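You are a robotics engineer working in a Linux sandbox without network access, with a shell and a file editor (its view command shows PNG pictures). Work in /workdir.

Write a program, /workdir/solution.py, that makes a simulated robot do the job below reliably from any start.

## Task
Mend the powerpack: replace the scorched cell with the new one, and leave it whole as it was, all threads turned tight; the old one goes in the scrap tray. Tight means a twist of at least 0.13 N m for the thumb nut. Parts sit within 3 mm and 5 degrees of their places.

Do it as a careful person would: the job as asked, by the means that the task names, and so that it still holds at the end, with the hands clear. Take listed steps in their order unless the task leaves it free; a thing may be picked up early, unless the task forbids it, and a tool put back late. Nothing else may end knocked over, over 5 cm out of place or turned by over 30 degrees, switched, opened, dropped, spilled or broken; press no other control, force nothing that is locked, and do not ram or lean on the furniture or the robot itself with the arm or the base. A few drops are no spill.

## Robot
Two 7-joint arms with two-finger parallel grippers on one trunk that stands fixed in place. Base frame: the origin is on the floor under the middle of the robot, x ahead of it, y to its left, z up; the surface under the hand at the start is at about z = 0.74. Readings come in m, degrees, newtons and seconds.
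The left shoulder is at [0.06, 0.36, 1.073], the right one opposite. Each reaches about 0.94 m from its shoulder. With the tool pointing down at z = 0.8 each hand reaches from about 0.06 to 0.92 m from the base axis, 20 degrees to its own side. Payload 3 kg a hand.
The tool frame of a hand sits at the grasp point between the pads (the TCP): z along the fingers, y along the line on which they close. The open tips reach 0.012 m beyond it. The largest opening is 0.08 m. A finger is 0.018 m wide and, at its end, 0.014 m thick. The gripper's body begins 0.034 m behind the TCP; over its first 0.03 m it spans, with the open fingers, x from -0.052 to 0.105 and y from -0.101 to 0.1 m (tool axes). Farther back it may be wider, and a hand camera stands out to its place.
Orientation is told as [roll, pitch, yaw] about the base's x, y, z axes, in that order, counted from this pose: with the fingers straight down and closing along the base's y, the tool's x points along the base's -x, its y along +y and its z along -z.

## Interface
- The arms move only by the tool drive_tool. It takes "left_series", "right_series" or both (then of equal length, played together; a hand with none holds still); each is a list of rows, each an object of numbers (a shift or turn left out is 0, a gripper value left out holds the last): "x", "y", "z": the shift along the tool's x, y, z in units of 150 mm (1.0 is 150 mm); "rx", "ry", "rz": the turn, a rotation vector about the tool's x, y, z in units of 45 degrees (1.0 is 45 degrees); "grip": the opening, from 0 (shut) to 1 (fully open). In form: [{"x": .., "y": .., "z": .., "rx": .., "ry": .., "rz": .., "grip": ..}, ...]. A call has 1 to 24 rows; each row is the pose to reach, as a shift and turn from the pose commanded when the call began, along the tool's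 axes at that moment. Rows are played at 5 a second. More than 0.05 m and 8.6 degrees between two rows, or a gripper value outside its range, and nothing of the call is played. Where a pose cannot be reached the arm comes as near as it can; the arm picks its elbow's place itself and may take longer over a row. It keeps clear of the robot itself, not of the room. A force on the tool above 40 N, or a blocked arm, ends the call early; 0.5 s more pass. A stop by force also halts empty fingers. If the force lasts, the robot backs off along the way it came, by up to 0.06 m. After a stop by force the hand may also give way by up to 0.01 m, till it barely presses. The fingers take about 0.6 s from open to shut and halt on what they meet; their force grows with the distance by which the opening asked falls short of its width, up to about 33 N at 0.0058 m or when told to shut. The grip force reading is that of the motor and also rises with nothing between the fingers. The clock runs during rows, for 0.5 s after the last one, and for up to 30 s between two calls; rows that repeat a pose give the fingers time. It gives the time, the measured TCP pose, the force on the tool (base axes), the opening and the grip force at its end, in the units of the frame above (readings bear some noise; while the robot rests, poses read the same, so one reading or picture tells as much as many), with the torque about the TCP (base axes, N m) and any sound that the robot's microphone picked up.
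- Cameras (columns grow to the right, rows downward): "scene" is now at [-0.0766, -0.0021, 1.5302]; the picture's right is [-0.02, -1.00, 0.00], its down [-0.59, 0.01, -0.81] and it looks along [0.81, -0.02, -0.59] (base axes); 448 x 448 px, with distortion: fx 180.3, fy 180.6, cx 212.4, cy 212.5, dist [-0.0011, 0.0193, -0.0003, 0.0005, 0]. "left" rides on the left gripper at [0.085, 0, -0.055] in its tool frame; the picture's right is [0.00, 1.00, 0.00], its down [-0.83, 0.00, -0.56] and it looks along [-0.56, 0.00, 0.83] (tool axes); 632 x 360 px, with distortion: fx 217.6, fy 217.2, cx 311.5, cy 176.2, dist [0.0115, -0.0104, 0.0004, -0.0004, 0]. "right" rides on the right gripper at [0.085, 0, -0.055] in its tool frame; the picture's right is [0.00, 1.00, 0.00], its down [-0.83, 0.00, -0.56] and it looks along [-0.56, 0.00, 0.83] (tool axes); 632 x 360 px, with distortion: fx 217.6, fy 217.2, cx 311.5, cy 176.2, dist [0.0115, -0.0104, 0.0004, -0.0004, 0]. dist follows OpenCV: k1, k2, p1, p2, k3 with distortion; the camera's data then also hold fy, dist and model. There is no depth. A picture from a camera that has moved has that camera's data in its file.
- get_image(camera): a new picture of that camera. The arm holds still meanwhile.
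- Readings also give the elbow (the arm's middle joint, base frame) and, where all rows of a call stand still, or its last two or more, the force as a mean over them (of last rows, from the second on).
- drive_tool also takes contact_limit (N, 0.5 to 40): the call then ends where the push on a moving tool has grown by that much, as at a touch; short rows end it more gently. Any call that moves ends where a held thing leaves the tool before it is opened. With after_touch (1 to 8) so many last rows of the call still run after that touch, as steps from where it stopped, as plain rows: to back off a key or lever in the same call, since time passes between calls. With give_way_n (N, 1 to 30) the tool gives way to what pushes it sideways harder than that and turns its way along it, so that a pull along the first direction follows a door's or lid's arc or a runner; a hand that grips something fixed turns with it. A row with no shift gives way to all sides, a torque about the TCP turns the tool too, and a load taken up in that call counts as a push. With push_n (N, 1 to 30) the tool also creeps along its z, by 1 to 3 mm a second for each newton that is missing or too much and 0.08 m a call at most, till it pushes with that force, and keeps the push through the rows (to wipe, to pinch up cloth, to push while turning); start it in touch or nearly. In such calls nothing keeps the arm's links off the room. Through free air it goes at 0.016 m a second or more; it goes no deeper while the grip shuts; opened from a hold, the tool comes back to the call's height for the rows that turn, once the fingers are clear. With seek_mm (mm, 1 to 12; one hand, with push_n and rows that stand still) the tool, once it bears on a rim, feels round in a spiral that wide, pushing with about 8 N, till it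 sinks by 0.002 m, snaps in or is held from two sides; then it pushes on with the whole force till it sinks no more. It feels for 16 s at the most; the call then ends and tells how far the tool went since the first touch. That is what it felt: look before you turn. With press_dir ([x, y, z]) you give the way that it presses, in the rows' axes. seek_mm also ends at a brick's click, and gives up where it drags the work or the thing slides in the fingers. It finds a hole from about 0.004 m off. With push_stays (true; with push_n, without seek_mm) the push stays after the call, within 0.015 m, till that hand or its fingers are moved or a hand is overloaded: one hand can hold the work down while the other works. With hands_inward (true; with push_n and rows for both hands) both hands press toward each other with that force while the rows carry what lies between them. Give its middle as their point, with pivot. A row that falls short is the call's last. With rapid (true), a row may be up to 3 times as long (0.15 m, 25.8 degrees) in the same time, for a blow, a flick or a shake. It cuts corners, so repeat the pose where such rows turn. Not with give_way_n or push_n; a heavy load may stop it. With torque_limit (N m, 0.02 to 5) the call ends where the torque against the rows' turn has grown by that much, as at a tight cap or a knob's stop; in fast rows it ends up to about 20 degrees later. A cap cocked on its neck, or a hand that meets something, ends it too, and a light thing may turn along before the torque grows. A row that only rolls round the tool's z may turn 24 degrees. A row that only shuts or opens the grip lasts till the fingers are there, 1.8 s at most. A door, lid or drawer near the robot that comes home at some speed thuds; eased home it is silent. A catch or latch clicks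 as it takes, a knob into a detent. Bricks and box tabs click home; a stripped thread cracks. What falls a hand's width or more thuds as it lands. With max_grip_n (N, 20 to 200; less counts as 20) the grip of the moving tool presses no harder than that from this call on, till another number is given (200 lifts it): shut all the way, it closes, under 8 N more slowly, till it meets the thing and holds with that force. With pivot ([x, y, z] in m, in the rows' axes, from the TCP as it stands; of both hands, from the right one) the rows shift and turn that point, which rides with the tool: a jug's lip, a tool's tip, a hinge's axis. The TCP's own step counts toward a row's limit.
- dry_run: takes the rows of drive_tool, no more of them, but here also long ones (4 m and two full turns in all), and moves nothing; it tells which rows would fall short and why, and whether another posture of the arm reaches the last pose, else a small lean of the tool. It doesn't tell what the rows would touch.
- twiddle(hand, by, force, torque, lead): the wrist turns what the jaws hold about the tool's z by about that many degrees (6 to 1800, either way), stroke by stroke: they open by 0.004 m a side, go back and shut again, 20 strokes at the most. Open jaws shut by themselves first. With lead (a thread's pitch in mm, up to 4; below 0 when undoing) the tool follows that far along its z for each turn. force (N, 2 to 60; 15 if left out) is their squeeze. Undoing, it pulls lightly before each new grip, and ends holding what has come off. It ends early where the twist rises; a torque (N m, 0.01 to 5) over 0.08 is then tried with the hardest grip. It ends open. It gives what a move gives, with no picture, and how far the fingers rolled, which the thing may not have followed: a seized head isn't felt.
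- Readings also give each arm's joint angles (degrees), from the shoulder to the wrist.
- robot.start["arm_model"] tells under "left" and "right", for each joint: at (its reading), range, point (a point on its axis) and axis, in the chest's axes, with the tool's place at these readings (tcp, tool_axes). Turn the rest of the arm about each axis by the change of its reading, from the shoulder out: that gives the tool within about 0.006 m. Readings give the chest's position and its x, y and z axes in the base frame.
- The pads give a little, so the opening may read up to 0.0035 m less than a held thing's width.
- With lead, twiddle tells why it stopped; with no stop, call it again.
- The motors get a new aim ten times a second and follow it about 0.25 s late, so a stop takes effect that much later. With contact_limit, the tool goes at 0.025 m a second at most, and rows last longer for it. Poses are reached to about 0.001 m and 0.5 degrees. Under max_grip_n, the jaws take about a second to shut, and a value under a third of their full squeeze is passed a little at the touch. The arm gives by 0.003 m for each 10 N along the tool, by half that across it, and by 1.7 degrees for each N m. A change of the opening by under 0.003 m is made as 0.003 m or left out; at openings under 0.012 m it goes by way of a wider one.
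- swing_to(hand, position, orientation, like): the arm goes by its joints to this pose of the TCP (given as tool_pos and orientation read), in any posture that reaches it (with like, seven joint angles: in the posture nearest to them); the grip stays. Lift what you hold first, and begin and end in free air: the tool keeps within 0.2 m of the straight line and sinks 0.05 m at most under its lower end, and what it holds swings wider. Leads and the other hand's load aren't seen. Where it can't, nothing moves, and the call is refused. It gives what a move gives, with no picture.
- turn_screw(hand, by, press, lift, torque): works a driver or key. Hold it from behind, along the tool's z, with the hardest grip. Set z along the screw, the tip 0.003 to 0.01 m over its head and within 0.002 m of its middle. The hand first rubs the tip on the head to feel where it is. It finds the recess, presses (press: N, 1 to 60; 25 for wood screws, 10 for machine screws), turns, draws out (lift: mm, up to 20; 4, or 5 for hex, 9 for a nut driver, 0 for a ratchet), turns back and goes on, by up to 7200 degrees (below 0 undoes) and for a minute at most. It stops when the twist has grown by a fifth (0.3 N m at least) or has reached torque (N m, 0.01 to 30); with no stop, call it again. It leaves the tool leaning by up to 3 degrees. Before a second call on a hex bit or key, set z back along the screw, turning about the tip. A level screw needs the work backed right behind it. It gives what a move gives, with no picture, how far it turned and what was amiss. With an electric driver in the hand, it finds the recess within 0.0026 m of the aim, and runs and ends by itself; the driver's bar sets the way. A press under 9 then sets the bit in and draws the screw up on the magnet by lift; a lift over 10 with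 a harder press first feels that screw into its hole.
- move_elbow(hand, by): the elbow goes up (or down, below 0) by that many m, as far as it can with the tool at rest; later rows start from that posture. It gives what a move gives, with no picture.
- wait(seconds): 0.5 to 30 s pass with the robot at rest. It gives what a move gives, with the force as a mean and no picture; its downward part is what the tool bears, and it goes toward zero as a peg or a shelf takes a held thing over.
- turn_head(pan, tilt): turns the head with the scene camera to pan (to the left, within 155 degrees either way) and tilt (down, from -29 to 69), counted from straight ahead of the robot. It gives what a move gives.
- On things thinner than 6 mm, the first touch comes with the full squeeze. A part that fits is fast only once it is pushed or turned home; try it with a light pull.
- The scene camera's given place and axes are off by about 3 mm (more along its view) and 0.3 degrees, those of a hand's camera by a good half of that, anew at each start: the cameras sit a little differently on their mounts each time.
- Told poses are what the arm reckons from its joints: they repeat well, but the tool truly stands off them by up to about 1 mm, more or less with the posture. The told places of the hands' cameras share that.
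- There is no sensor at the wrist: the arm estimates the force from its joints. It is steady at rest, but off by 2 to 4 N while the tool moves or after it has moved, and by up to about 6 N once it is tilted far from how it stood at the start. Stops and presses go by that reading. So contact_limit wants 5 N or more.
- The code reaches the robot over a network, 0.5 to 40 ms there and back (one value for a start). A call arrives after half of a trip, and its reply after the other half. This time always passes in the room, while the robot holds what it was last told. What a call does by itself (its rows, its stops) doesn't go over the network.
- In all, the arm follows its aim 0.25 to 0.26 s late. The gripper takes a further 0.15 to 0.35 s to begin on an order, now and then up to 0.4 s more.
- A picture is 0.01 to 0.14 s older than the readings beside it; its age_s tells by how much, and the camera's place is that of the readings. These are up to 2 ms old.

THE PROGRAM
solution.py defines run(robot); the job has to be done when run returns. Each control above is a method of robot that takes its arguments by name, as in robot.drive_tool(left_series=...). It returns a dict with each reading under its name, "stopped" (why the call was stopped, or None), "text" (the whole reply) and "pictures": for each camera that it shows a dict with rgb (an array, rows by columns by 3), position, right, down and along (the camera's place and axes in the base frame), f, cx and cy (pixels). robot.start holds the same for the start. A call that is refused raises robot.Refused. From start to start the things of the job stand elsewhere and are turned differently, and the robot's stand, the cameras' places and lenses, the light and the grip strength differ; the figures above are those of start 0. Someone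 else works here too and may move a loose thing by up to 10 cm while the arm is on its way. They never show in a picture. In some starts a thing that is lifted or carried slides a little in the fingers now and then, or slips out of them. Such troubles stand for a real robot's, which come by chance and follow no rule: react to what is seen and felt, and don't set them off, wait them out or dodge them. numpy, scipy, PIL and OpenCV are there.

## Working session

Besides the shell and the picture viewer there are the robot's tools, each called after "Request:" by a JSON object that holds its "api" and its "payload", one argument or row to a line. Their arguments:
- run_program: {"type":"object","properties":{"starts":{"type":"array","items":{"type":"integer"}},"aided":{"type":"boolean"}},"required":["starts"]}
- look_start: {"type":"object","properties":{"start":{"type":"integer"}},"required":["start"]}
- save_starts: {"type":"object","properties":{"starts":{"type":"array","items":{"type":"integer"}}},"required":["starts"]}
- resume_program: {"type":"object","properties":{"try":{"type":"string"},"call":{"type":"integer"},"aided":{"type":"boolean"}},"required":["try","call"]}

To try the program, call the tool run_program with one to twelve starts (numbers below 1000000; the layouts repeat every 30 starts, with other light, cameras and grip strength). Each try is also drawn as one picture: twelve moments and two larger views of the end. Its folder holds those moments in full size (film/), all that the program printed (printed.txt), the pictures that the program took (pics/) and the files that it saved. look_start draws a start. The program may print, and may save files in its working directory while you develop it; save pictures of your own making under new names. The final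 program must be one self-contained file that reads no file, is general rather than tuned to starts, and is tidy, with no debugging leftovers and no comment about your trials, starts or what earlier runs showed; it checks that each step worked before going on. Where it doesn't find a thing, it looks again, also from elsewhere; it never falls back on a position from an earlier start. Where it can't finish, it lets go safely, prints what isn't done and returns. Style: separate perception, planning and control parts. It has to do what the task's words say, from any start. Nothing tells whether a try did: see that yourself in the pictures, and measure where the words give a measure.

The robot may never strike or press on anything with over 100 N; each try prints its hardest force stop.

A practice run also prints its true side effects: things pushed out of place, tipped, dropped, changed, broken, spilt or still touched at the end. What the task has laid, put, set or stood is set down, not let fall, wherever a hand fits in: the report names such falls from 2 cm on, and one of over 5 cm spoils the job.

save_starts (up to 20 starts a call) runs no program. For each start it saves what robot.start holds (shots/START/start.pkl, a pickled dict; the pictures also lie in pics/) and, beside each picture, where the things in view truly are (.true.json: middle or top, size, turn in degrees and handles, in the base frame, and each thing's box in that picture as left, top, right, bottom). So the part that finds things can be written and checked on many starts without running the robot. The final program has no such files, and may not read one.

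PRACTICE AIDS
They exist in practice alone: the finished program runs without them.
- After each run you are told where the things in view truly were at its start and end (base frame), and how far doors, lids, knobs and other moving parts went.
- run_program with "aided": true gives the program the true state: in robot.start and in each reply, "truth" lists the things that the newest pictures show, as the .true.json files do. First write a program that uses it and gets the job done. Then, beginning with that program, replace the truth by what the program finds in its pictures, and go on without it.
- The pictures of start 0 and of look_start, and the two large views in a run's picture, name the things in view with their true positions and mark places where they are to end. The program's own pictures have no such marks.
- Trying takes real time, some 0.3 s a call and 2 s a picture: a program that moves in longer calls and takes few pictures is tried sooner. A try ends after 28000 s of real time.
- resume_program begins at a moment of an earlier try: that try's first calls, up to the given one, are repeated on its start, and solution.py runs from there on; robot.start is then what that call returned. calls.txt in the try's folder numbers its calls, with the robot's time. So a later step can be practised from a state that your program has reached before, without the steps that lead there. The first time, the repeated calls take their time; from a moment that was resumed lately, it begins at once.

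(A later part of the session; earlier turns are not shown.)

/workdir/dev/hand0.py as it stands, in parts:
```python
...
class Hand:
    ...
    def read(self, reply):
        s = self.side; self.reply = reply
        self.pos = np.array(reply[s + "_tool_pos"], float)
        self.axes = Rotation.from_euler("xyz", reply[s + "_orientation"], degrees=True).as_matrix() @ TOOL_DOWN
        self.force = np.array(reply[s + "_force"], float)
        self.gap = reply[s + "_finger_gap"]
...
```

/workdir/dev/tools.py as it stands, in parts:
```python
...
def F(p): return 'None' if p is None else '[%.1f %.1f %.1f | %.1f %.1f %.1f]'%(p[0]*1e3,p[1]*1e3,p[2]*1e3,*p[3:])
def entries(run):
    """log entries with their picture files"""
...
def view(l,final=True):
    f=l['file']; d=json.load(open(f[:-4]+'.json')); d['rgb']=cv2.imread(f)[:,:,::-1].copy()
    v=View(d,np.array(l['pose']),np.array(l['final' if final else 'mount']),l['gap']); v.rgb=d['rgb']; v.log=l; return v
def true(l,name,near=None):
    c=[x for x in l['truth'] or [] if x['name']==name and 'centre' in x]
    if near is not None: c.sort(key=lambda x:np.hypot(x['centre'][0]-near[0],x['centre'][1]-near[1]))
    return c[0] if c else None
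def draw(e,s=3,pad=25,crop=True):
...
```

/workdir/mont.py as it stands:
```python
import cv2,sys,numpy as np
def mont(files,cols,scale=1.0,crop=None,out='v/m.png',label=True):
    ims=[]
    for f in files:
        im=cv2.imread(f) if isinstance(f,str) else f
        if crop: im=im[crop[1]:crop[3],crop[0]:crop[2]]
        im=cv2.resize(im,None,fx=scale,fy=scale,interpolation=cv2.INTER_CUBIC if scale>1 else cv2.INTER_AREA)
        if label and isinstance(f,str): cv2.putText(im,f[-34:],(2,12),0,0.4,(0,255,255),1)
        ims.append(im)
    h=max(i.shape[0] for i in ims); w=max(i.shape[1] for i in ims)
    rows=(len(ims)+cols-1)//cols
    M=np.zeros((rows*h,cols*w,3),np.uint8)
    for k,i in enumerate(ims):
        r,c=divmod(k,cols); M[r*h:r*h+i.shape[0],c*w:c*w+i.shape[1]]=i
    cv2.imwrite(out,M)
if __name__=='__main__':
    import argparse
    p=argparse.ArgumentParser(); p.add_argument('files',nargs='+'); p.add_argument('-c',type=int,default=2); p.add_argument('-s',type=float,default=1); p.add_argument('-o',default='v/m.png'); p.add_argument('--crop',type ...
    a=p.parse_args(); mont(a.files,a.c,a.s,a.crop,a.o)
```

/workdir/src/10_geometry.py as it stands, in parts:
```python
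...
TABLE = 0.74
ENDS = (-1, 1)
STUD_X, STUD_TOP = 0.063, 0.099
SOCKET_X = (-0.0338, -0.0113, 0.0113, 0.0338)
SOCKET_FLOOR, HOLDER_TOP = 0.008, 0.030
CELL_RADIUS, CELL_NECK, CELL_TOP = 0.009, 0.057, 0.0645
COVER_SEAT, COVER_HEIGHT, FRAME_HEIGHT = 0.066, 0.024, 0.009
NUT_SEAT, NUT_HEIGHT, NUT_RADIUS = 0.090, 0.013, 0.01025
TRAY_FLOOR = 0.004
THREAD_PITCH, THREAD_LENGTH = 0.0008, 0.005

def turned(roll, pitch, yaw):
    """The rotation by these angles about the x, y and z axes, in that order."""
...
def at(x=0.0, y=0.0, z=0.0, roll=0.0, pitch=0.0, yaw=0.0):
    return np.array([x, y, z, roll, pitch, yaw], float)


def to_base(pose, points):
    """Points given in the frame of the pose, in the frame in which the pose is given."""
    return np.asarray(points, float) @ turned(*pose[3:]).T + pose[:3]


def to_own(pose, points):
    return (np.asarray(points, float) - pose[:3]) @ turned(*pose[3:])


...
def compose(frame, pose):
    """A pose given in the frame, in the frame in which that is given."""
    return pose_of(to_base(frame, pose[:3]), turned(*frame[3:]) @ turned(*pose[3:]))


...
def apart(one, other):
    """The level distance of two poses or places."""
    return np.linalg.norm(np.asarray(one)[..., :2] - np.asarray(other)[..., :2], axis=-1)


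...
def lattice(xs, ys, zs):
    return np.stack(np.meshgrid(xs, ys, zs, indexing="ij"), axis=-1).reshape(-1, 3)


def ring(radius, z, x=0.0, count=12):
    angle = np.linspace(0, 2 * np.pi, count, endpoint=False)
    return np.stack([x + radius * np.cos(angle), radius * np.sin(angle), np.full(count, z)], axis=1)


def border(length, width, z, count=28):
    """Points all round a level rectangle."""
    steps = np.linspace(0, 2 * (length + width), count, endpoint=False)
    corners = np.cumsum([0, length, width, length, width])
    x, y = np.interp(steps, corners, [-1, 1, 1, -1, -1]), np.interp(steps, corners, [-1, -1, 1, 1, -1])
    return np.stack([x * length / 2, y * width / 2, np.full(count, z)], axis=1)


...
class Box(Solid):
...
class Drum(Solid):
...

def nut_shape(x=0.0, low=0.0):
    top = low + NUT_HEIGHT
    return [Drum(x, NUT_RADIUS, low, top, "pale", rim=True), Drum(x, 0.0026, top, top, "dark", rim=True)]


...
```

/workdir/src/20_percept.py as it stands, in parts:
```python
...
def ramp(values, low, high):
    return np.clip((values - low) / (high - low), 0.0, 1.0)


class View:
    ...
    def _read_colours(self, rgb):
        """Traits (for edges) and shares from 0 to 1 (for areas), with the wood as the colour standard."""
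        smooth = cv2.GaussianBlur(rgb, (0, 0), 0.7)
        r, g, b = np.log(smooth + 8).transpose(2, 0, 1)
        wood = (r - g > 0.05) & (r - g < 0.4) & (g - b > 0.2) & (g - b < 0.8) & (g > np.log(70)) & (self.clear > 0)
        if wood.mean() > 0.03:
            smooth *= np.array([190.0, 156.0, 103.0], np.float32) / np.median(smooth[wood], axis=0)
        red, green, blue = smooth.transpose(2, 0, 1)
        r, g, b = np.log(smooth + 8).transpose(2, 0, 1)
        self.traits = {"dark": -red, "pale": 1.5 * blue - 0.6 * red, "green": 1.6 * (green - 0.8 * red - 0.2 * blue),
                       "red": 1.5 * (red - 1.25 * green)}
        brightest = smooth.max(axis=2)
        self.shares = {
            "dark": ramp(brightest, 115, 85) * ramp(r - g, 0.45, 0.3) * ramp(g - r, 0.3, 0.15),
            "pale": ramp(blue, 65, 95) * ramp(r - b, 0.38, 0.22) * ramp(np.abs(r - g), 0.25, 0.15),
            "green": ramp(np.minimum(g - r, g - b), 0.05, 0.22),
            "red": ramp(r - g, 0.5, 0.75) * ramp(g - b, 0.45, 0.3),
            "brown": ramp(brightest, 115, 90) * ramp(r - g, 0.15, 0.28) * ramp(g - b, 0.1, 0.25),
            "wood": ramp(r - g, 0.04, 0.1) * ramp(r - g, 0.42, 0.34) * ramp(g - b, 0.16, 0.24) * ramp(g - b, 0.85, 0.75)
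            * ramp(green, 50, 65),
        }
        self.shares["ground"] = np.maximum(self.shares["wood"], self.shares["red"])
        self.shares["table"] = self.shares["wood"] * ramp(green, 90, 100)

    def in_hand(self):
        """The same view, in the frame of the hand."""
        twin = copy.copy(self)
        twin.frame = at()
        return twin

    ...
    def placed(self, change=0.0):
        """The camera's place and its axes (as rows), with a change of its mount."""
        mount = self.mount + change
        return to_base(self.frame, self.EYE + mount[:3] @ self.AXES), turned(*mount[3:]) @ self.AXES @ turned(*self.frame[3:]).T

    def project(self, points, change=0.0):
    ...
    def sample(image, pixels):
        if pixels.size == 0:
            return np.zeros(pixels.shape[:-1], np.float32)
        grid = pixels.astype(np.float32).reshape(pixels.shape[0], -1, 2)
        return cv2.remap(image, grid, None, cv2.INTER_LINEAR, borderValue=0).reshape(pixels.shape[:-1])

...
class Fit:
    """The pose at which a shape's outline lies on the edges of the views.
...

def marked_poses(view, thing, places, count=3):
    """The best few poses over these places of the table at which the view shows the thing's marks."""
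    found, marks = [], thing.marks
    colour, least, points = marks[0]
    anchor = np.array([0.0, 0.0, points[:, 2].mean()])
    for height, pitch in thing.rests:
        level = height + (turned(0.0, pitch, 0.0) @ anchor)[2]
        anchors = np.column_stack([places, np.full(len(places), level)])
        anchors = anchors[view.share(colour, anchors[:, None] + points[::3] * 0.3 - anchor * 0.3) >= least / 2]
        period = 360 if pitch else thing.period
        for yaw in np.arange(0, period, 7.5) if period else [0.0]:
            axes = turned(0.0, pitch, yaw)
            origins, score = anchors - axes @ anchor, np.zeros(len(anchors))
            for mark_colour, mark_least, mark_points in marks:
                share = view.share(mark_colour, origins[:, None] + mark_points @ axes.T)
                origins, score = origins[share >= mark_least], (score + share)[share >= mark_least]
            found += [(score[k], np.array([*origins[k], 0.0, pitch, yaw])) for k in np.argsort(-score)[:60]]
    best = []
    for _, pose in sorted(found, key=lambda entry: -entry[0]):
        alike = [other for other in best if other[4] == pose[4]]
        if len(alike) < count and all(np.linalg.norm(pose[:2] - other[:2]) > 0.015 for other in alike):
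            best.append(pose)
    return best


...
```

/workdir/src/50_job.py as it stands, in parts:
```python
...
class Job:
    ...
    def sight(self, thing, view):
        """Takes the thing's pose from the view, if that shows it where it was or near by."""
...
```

```bash
cd /workdir && cp -r src old/src2 && python3 - <<'EOF'
import re
p='src/10_geometry.py'; s=open(p).read()
s=s.replace('''COVER_SEAT, COVER_HEIGHT, FRAME_HEIGHT = 0.066, 0.024, 0.009
NUT_SEAT, NUT_HEIGHT, NUT_RADIUS = 0.090, 0.013, 0.01025
TRAY_FLOOR = 0.004
''','''FRAME_SEAT, FRAME_HEIGHT = 0.066, 0.009
LID_SEAT, LID_HEIGHT = 0.075, 0.015
NUT_SEAT, NUT_HEIGHT, NUT_RADIUS = 0.090, 0.013, 0.01025
TRAY_FLOOR = 0.004
''')
i=s.index('def nut_shape')
s=s[:i]+'''def nut_shape(x=0.0, low=0.0, trait="grey"):
    top = low + NUT_HEIGHT
    return [Drum(x, NUT_RADIUS, low, top, trait, rim=True), Drum(x, 0.0024, top, top, "dark", rim=True)]


def cell_shape(x=0.0, low=0.0, scorched=False, trait="grey"):
    return [Drum(x, CELL_RADIUS, low, low + CELL_NECK, "dark" if scorched else "green"),
            Drum(x, CELL_RADIUS, low + CELL_NECK, low + CELL_TOP, "dark" if scorched else trait, rim=scorched)]


def frame_shape(low=0.0):
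    return [Box(0.146, 0.034, low, low + FRAME_HEIGHT, "red")]


def lid_shape(low=0.0):
    return [Box(0.1563, 0.044, low - 0.001, low + LID_HEIGHT, "dark", rounding=0.0019)]


def end_marks(colour, least, length, width, z):
    """Marks just inside both ends of a level rectangle."""
    return [(colour, least, lattice(end * (length / 2 - np.array([0.004, 0.008])), np.linspace(-0.4, 0.4, 5) * width, [z]))
            for end in ENDS]


class Thing:
    """A thing of the job. Its pose is where it was last seen on the table; None while it is in a hand
    or on the pack. It is `lost` as long as it has to be looked for.

    period    the turn after which it has the same outline; 0 if it is round
    rests     (height of its origin, pitch) for each way in which it may lie on the table
    shape     its solids
    marks     (colour, least share, points): what a picture has to show where it is
    width     its size between the fingers
    hold_at   the height of the TCP over its underside when it is held
    headroom  the height to be kept free over it"""

    period, headroom, hold_at = 0, 0.0, 0.0135
    rests = ((TABLE, 0.0),)

    def __init__(self, name):
        self.name, self.pose, self.lost = name, None, False

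    @property
    def hull(self):
        return np.concatenate([solid.hull for solid in self.shape])


class Nut(Thing):
    width = 2 * NUT_RADIUS
    shape = nut_shape()
    marks = (("pale", 0.6, ring(0.0068, NUT_HEIGHT)), ("no pale", 0.5, ring(0.018, 0.009)))


class Cell(Thing):
    width, hold_at = 2 * CELL_RADIUS, 0.063
    rests = ((TABLE, 0.0), (TABLE + CELL_RADIUS, -90.0))

    def __init__(self, name, scorched=False):
        super().__init__(name)
        self.shape = cell_shape(scorched=scorched)
        self.marks = (("brown" if scorched else "green", 0.35, lattice([0.0], [0.0], np.linspace(0.004, 0.034, 7))),
                      ("no ground", 0.4, ring(0.006, CELL_TOP)), ("ground", 0.3, ring(0.018, 0.02)))


class Frame(Thing):
    period, width = 180, 0.034
    shape = frame_shape()
    marks = (("orange", 0.7, border(0.10, 0.026, FRAME_HEIGHT, 10)), *end_marks("orange", 0.5, 0.146, 0.034, FRAME_HEIGHT),
             ("no orange", 0.7, border(0.17, 0.06, FRAME_HEIGHT, 14)))


class Lid(Thing):
    """Its lettering is on the side of its +x. The frame may cling to it and then lies under it."""

    period, width = 180, 0.044
    rests = ((TABLE, 0.0), (TABLE + FRAME_HEIGHT, 0.0))
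    shape = lid_shape()
    marks = (("dark", 0.7, border(0.10, 0.034, LID_HEIGHT, 10)), *end_marks("dark", 0.6, 0.156, 0.044, LID_HEIGHT),
             ("wood", 0.4, border(0.18, 0.07, LID_HEIGHT, 14)))
    LETTERING = lattice(np.linspace(0.004, 0.036, 17), np.linspace(-0.011, 0.011, 12), [LID_HEIGHT])


class Tray(Thing):
    period, headroom = 180, 0.07
    shape = [Box(0.100, 0.075, 0.0, 0.025, "red", rounding=0.002)]
    marks = (("red", 0.5, border(0.05, 0.04, 0.015, 8)), ("red", 0.6, border(0.09, 0.065, 0.025)),
             ("no red", 0.5, border(0.116, 0.091, 0.025)))


class Pack(Thing):
    """The powerpack with what is on it: `cells` tells for each filled socket whether its cell is
    scorched, `nuts` for each end with a nut how high that stands above its seat."""

    period = 180

    def __init__(self, name):
        super().__init__(name)
        self.frame = self.lid = True
        self.cells, self.nuts = dict.fromkeys(range(len(SOCKET_X)), False), dict.fromkeys(ENDS, 0.0)

    @property
    def shape(self):
        solids = [Box(0.154, 0.0546, 0.0, SOCKET_FLOOR, "pale", rim=True), Box(0.104, 0.030, SOCKET_FLOOR, HOLDER_TOP, "dark")]
        for end in ENDS:
            solids += [Drum(end * STUD_X, 0.0045, SOCKET_FLOOR, 0.045, None), Drum(end * STUD_X, 0.0025, 0.045, STUD_TOP, None)]
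        for socket, scorched in self.cells.items():
            solids += cell_shape(SOCKET_X[socket], SOCKET_FLOOR, scorched, None if self.frame else "pale")
        for end, rise in self.nuts.items():
            solids += nut_shape(end * STUD_X, NUT_SEAT + rise, "pale")
        if self.lid:
            return solids + [Box(0.146, 0.034, FRAME_SEAT, LID_SEAT, None)] + lid_shape(LID_SEAT)
        return solids + (frame_shape(FRAME_SEAT) if self.frame else [])

    @property
    def marks(self):
        plate = end_marks("no ground", 0.6, 0.154, 0.054, SOCKET_FLOOR)
        if self.lid:
            nuts = [("pale", 0.4, ring(0.0068, NUT_SEAT + NUT_HEIGHT + rise, end * STUD_X, 8)) for end, rise in self.nuts.items()]
            return [("dark", 0.7, border(0.08, 0.034, NUT_SEAT, 10)), *nuts, *end_marks("dark", 0.25, 0.156, 0.05, NUT_SEAT),
                    ("wood", 0.15, border(0.18, 0.07, NUT_SEAT, 14)), *plate]
        if self.frame:
            return [("orange", 0.6, border(0.10, 0.026, LID_SEAT, 10)), *end_marks("orange", 0.4, 0.146, 0.034, LID_SEAT), *plate]
        tops = [ring(0.006, SOCKET_FLOOR + CELL_TOP, SOCKET_X[socket], 6) for socket, scorched in self.cells.items() if not scorched]
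        return [("no wood", 0.75, border(0.10, 0.04, SOCKET_FLOOR, 10)), ("pale", 0.4, np.concatenate(tops)), *plate]

'''
open(p,'w').write(s)

p='src/20_percept.py'; s=open(p).read()
s=s.replace('''        self.traits = {"dark": -red, "pale": 1.5 * blue - 0.6 * red, "green": 1.6 * (green - 0.8 * red - 0.2 * blue),
                       "red": 1.5 * (red - 1.25 * green)}
''','''        self.traits = {"dark": -red, "pale": 1.5 * blue - 0.6 * red, "green": 1.6 * (green - 0.8 * red - 0.2 * blue),
                       "red": 1.5 * (red - 1.25 * green), "grey": -150 * np.ptp([r, g, b], axis=0)}
''')
s=s.replace('''            "red": ramp(r - g, 0.5, 0.75) * ramp(g - b, 0.45, 0.3),
''','''            "red": ramp(r - g, 0.5, 0.75) * ramp(g - b, 0.45, 0.3),
            "orange": ramp(r - g, 0.5, 0.7) * ramp(g - b, 0.3, 0.45),
''')
i=s.index('def marked_poses')
s=s[:i]+'''def marked_poses(view, thing, places, count=4):
    """The best few poses over these places of the table at which the view shows the thing's marks."""
    marks, best = thing.marks, []
    colour, least, points = marks[0]
    anchor = np.array([0.0, 0.0, points[:, 2].mean()])
    for height, pitch in thing.rests:
        level = height + (turned(0.0, pitch, 0.0) @ anchor)[2]
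        anchors = np.column_stack([places, np.full(len(places), level)])
        anchors = anchors[view.share(colour, anchors[:, None] + points[::3] * 0.3 - anchor * 0.3) >= least / 2]
        period, found, kept = 360 if pitch else thing.period, [], []
        for yaw in np.arange(0, period, 7.5) if period else [0.0]:
            axes = turned(0.0, pitch, yaw)
            origins, score = anchors - axes @ anchor, np.zeros(len(anchors))
            for mark_colour, mark_least, mark_points in marks:
                share = view.share(mark_colour, origins[:, None] + mark_points @ axes.T)
                origins, score = origins[share >= mark_least], (score + share)[share >= mark_least]
            found += [(score[k], at(*origins[k], 0.0, pitch, yaw)) for k in np.argsort(-score)[:60]]
        for _, pose in sorted(found, key=lambda entry: -entry[0]):
            if len(kept) < count and all(apart(pose, other) > 0.009 for other in kept):
                kept.append(pose)
        best += kept
    return best


def recognise(view, thing, guess, reaches=(9, 6, 4, 3, 2)):
    """How surely the view shows the thing near the guessed pose (0: not at all), and its pose there."""
    fit = Fit([view], thing.shape, guess, Fit.FLAT if thing.period or guess[4] else Fit.ROUND, reaches=reaches)
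    short = any(view.share(colour, to_base(fit.pose, points)) < least for colour, least, points in thing.marks)
    halo = view.halo(to_base(fit.pose, thing.hull))
    return (0.0 if short or fit.seen < 8 or halo < 0.3 else fit.support * np.sqrt(halo)), fit.pose


def detect(view, thing, places):
    """The surest sight of the thing over these places, as `recognise` gives it."""
    sights = [recognise(view, thing, guess, (6, 4, 3, 2)) for guess in marked_poses(view, thing, places)]
    return max(sights, key=lambda sight: sight[0] * (0.85 if sight[1][4] else 1.0), default=(0.0, None))


def pack_states(pack):
    """The pack as it would be with the lid on top, with the frame on top, and open."""
    for lid, frame in ((True, pack.frame), (False, True), (False, False)):
        state = copy.copy(pack)
        state.lid, state.frame, state.nuts = lid, frame, {}
        yield state


def read_pack(view, pack, pose):
    """The pack as the view shows it at the pose, with what is on it."""
    seen = copy.copy(pack)
    if seen.lid:
        rises = {end: read_nut(view, pose, end) for end in ENDS}
        seen.nuts = {end: rise for end, rise in rises.items() if rise is not None}
    elif not seen.frame:
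        seen.cells = read_sockets(view, pose)
    seen.pose = Fit([view], seen.shape, pose, reaches=(3, 2)).pose
    return seen


def read_nut(view, pack_pose, end):
    """How high the nut at this end stands above its seat; None if there is none."""
    seat = compose(pack_pose, at(end * STUD_X, 0.0, NUT_SEAT))
    fit = Fit([view], nut_shape(trait="pale"), seat + at(z=0.003), (0.0004, 0.0004, 0.01, 0, 0, 0), reaches=(6, 4, 3, 2))
    there = fit.support > 0.4 and view.share("pale", to_base(fit.pose, ring(0.0068, NUT_HEIGHT))) > 0.5
    return fit.pose[2] - seat[2] if there else None


def read_sockets(view, pack_pose):
    """For each socket that holds a cell, whether that is scorched."""
    cells = {}
    for socket, x in enumerate(SOCKET_X):
        core = to_base(pack_pose, lattice([x - 0.003, x, x + 0.003], [0.0], np.linspace(0.026, 0.04, 6)))
        top = to_base(pack_pose, ring(0.006, SOCKET_FLOOR + CELL_TOP, x))
        if view.share("green", core) > 0.3 and view.share("pale", top) > 0.4:
            cells[socket] = False
        elif view.share("brown", core) > 0.35:
            cells[socket] = True
    return cells


def frame_shows(view, pack_pose):
    """Whether a low view from the side shows the frame under the lid."""
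    side = np.sign(to_own(pack_pose, view.placed()[0])[1]) * Frame.width / 2
    bands = [lattice(np.linspace(-0.06, 0.06, 25), [side], [FRAME_SEAT + z]) for z in (0.0, 0.0015, 0.003, 0.0045)]
    return np.nanmax(view.share("orange", to_base(pack_pose, np.array(bands)))) > 0.3


def lettered_way(view, lid_pose):
    """The lid's pose, turned so that the lettering is on the side of its +x."""
    ways = [lid_pose, compose(lid_pose, at(yaw=180))]
    return max(ways, key=lambda pose: view.sample(view.traits["pale"], view.project(to_base(pose, Lid.LETTERING))).mean())


def read_hold(view, thing, hold):
    """The fit of a held thing in the frame of the hand, from where it was held before."""
    free = (0.004, 0.0004, 0.003, 0.5, 5, 2) if thing.period else (0.0015, 0.0004, 0.003, 0.5, 3, 0)
    return Fit([view.in_hand()], thing.shape, hold, free, reaches=(14, 9, 6, 4, 3, 2))

'''
open(p,'w').write(s)
EOF
cat > dev/u2.py <<'EOF'
from tools import *
ims=[]
for run in ('020_start1','020_start3','021_start1','021_start3'):
    for l in entries(run):
        if l['by'][0]=='check_hold' and l['held']!='lid':
            v=view(l); th={'thumb nut':Nut('n'),'new cell':Cell('c'),'scorched cell':Cell('c',True)}[l['held']]
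            f=read_hold(v,th,np.array(l['hold'])); t=true(l,l['held'],l['pose']); c=to_own(np.array(l['pose']),t['centre'])*1e3
            cz={'thumb nut':0.0065}.get(l['held'],0.033)
            print(run,l['n'],l['held'],F(f.pose),'%.2f'%f.support,'centre',to_base(f.pose,[0,0,cz])*1e3,'true',c,t['tilt'])
            ims.append(draw(f.edges[0],4,22))
mont(ims,8,out='/workdir/v/a.png')
EOF
cd dev && python3 u2.py
```

```text
020_start1 82 thumb nut [-1.0 -0.2 -13.0 | 0.1 -5.7 0.0] 0.85 centre [-1.66 -0.17 -6.53] true [-2.57 -0.22 -7.91] 0
020_start1 146 thumb nut [-0.7 -0.1 -11.5 | 0.0 -3.8 0.0] 0.83 centre [-1.14 -0.1  -4.98] true [ 0.61  0.21 -8.1 ] 0
020_start1 196 scorched cell [0.9 -0.3 -61.6 | 0.0 -1.7 0.0] 0.69 centre [ -0.06  -0.26 -28.62] true [ -0.03  -0.56 -30.  ] 0
020_start1 227 new cell [2.9 0.2 -64.4 | 0.1 0.4 0.0] 0.92 centre [  3.07   0.15 -31.4 ] true [  0.23   0.6  -29.9 ] 1
020_start3 93 thumb nut [-0.9 0.1 -13.3 | -0.0 -5.2 0.0] 0.84 centre [-1.46  0.13 -6.84] true [-1.82 -0.89 -7.6 ] 0
020_start3 158 thumb nut [-0.7 0.0 -11.6 | -0.0 -4.3 0.0] 0.85 centre [-1.22  0.04 -5.12] true [-0.09 -0.89 -6.8 ] 1
021_start1 106 thumb nut [-1.3 0.1 -15.1 | -0.0 -6.9 0.0] 0.77 centre [-2.07  0.08 -8.6 ] true [-4.79  0.   -7.81] 1
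021_start3 110 thumb nut [0.4 -0.1 -10.1 | 0.1 2.1 0.0] 0.43 centre [ 0.61 -0.15 -3.56] true [ 6.1  -0.56 -8.3 ] 18
```

View /workdir/v/a.png

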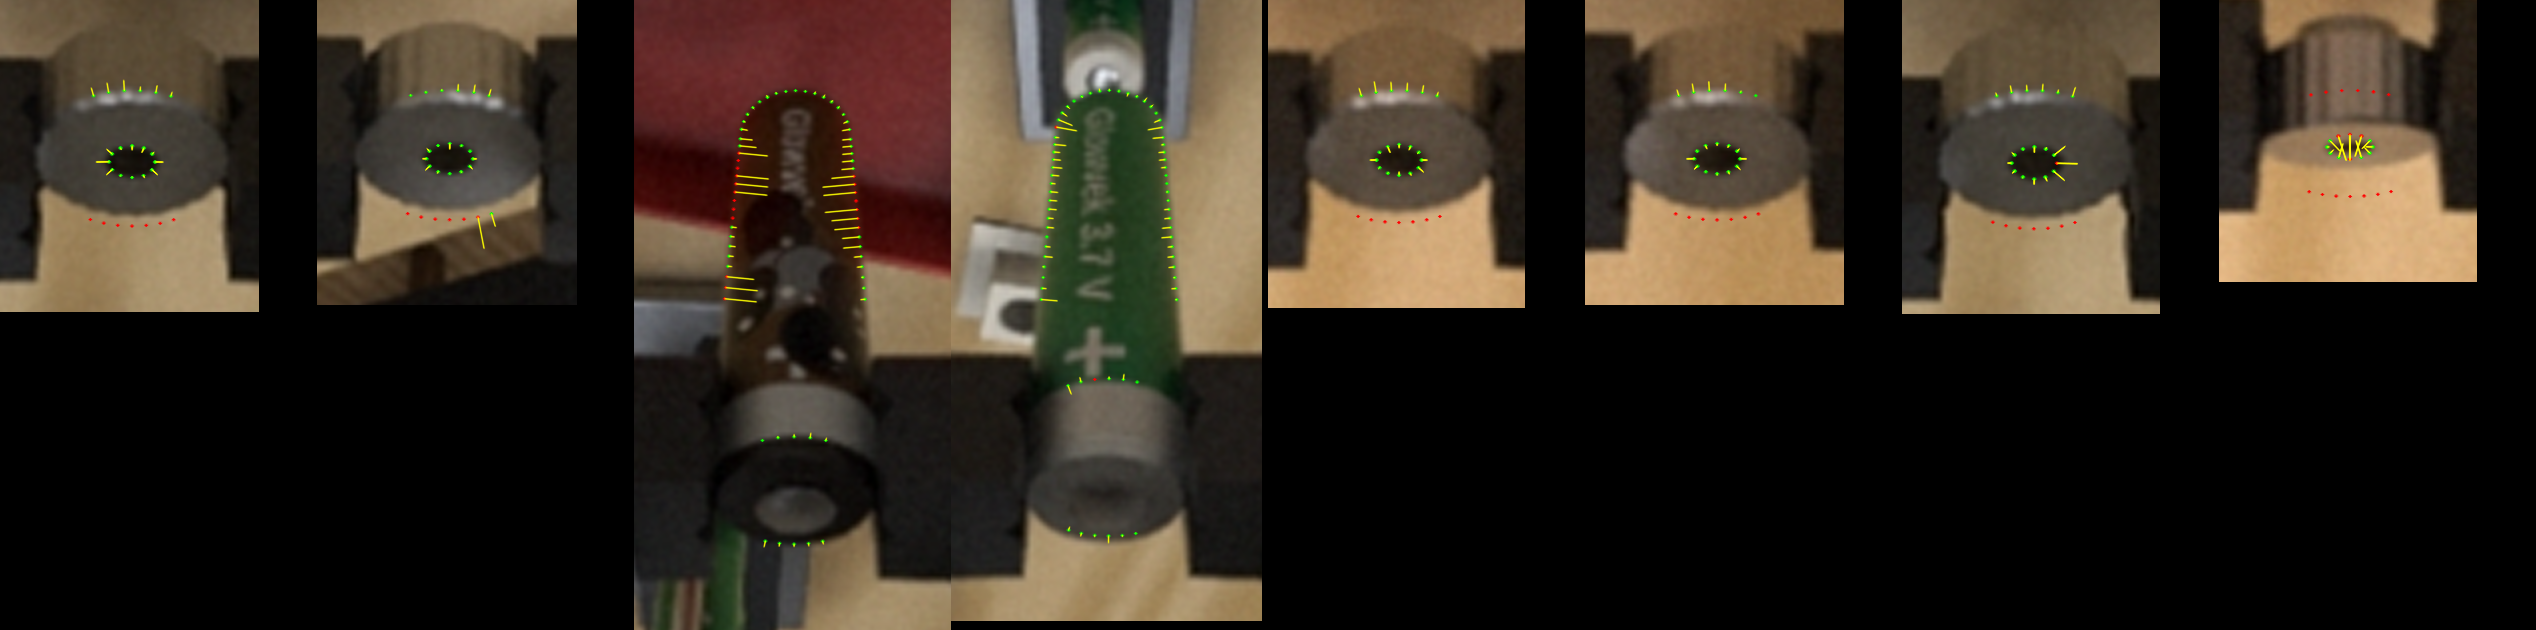

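```bash
cd /workdir && ls -la . src dev old && cat mk.sh && wc -l src/*.py dev/*.py
```

```text
.:
total 116
drwxr-xr-x 11 agent agent  4096 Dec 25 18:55 .
drwxr-xr-x 22 root  root   4096 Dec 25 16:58 ..
drwxr-xr-x  2 agent agent  4096 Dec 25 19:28 __pycache__
drwxr-xr-x  2 agent agent  4096 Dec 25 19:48 dev
-rwxr-xr-x  1 agent agent   157 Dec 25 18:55 mk.sh
-rw-r--r--  1 agent agent  1060 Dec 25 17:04 mont.py
drwxr-xr-x  4 agent agent  4096 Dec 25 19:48 old
drwxr-xr-x  2 agent agent  4096 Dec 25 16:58 pics
drwxr-xr-x 38 agent agent  4096 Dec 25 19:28 runs
drwxr-xr-x 32 agent agent  4096 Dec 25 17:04 shots
-rw-r--r--  1 agent agent 60882 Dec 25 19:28 solution.py
drwxr-xr-x  2 agent agent  4096 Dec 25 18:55 src
drwxr-xr-x  3 agent agent  4096 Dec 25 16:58 start0
-rw-r--r--  1 agent agent   771 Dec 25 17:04 tab.py
drwxr-xr-x  2 agent agent  4096 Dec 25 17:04 v

dev:
total 128
drwxr-xr-x  2 agent agent 4096 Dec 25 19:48 .
drwxr-xr-x 11 agent agent 4096 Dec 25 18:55 ..
-rw-r--r--  1 agent agent 3808 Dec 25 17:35 base.py
-rw-r--r--  1 agent agent 1177 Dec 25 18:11 c1.py
-rw-r--r--  1 agent agent  763 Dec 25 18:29 c2.py
-rw-r--r--  1 agent agent  679 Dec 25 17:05 e1.py
-rw-r--r--  1 agent agent 1215 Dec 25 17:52 e10.py
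-rw-r--r--  1 agent agent  675 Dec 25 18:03 e11.py
-rw-r--r--  1 agent agent  650 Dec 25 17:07 e2.py
-rw-r--r--  1 agent agent  579 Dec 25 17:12 e3.py
-rw-r--r--  1 agent agent 1280 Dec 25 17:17 e4.py
-rw-r--r--  1 agent agent 1355 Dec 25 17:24 e5.py
-rw-r--r--  1 agent agent  844 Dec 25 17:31 e6.py
-rw-r--r--  1 agent agent 1179 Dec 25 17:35 e7.py
-rw-r--r--  1 agent agent  717 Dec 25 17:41 e8.py
-rw-r--r--  1 agent agent  753 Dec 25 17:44 e9.py
-rw-r--r--  1 agent agent 2024 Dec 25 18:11 hand0.py
-rw-r--r--  1 agent agent 3585 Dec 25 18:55 hook.py
-rw-r--r--  1 agent agent  796 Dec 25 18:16 t1.py
-rw-r--r--  1 agent agent 1375 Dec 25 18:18 t2.py
-rw-r--r--  1 agent agent  601 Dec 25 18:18 t3.py
-rw-r--r--  1 agent agent 1868 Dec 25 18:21 t4.py
-rw-r--r--  1 agent agent  938 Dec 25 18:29 t5.py
-rw-r--r--  1 agent agent 1066 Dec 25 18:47 t6.py
-rw-r--r--  1 agent agent  553 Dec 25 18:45 t7.py
-rw-r--r--  1 agent agent  679 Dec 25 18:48 t8.py
-rw-r--r--  1 agent agent  552 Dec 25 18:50 t9.py
-rw-r--r--  1 agent agent 2456 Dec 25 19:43 tools.py
-rw-r--r--  1 agent agent  493 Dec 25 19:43 u1.py
-rw-r--r--  1 agent agent  680 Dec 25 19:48 u2.py
-rw-r--r--  1 agent agent 1149 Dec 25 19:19 x1.py
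-rw-r--r--  1 agent agent 1676 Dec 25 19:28 x2.py

old:
total 16
drwxr-xr-x  4 agent agent 4096 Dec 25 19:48 .
drwxr-xr-x 11 agent agent 4096 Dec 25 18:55 ..
drwxr-xr-x  2 agent agent 4096 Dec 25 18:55 src1
drwxr-xr-x  2 agent agent 4096 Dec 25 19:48 src2

src:
total 76
drwxr-xr-x  2 agent agent  4096 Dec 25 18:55 .
drwxr-xr-x 11 agent agent  4096 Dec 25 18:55 ..
-rw-r--r--  1 agent agent   550 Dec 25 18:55 00_head.py
-rw-r--r--  1 agent agent 13799 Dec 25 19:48 10_geometry.py
-rw-r--r--  1 agent agent 15781 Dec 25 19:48 20_percept.py
-rw-r--r--  1 agent agent  5367 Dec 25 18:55 30_plan.py
-rw-r--r--  1 agent agent  6390 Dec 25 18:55 40_control.py
-rw-r--r--  1 agent agent 15201 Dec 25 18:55 50_job.py
#!/bin/sh
cd /workdir; cat src/*.py > solution.py
[ "$1" = dev ] && cat dev/hook.py $2 >> solution.py
python3 -m py_compile solution.py && wc -l solution.py
   18 src/00_head.py
  298 src/10_geometry.py
  290 src/20_percept.py
  103 src/30_plan.py
  143 src/40_control.py
  347 src/50_job.py
   64 dev/base.py
   24 dev/c1.py
   12 dev/c2.py
   10 dev/e1.py
   19 dev/e10.py
   10 dev/e11.py
   12 dev/e2.py
   15 dev/e3.py
   24 dev/e4.py
   20 dev/e5.py
   13 dev/e6.py
   21 dev/e7.py
   10 dev/e8.py
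   10 dev/e9.py
   33 dev/hand0.py
   59 dev/hook.py
   12 dev/t1.py
   26 dev/t2.py
   13 dev/t3.py
   35 dev/t4.py
   19 dev/t5.py
   15 dev/t6.py
   10 dev/t7.py
   11 dev/t8.py
    8 dev/t9.py
   42 dev/tools.py
    9 dev/u1.py
   11 dev/u2.py
   24 dev/x1.py
   32 dev/x2.py
 1822 total
```

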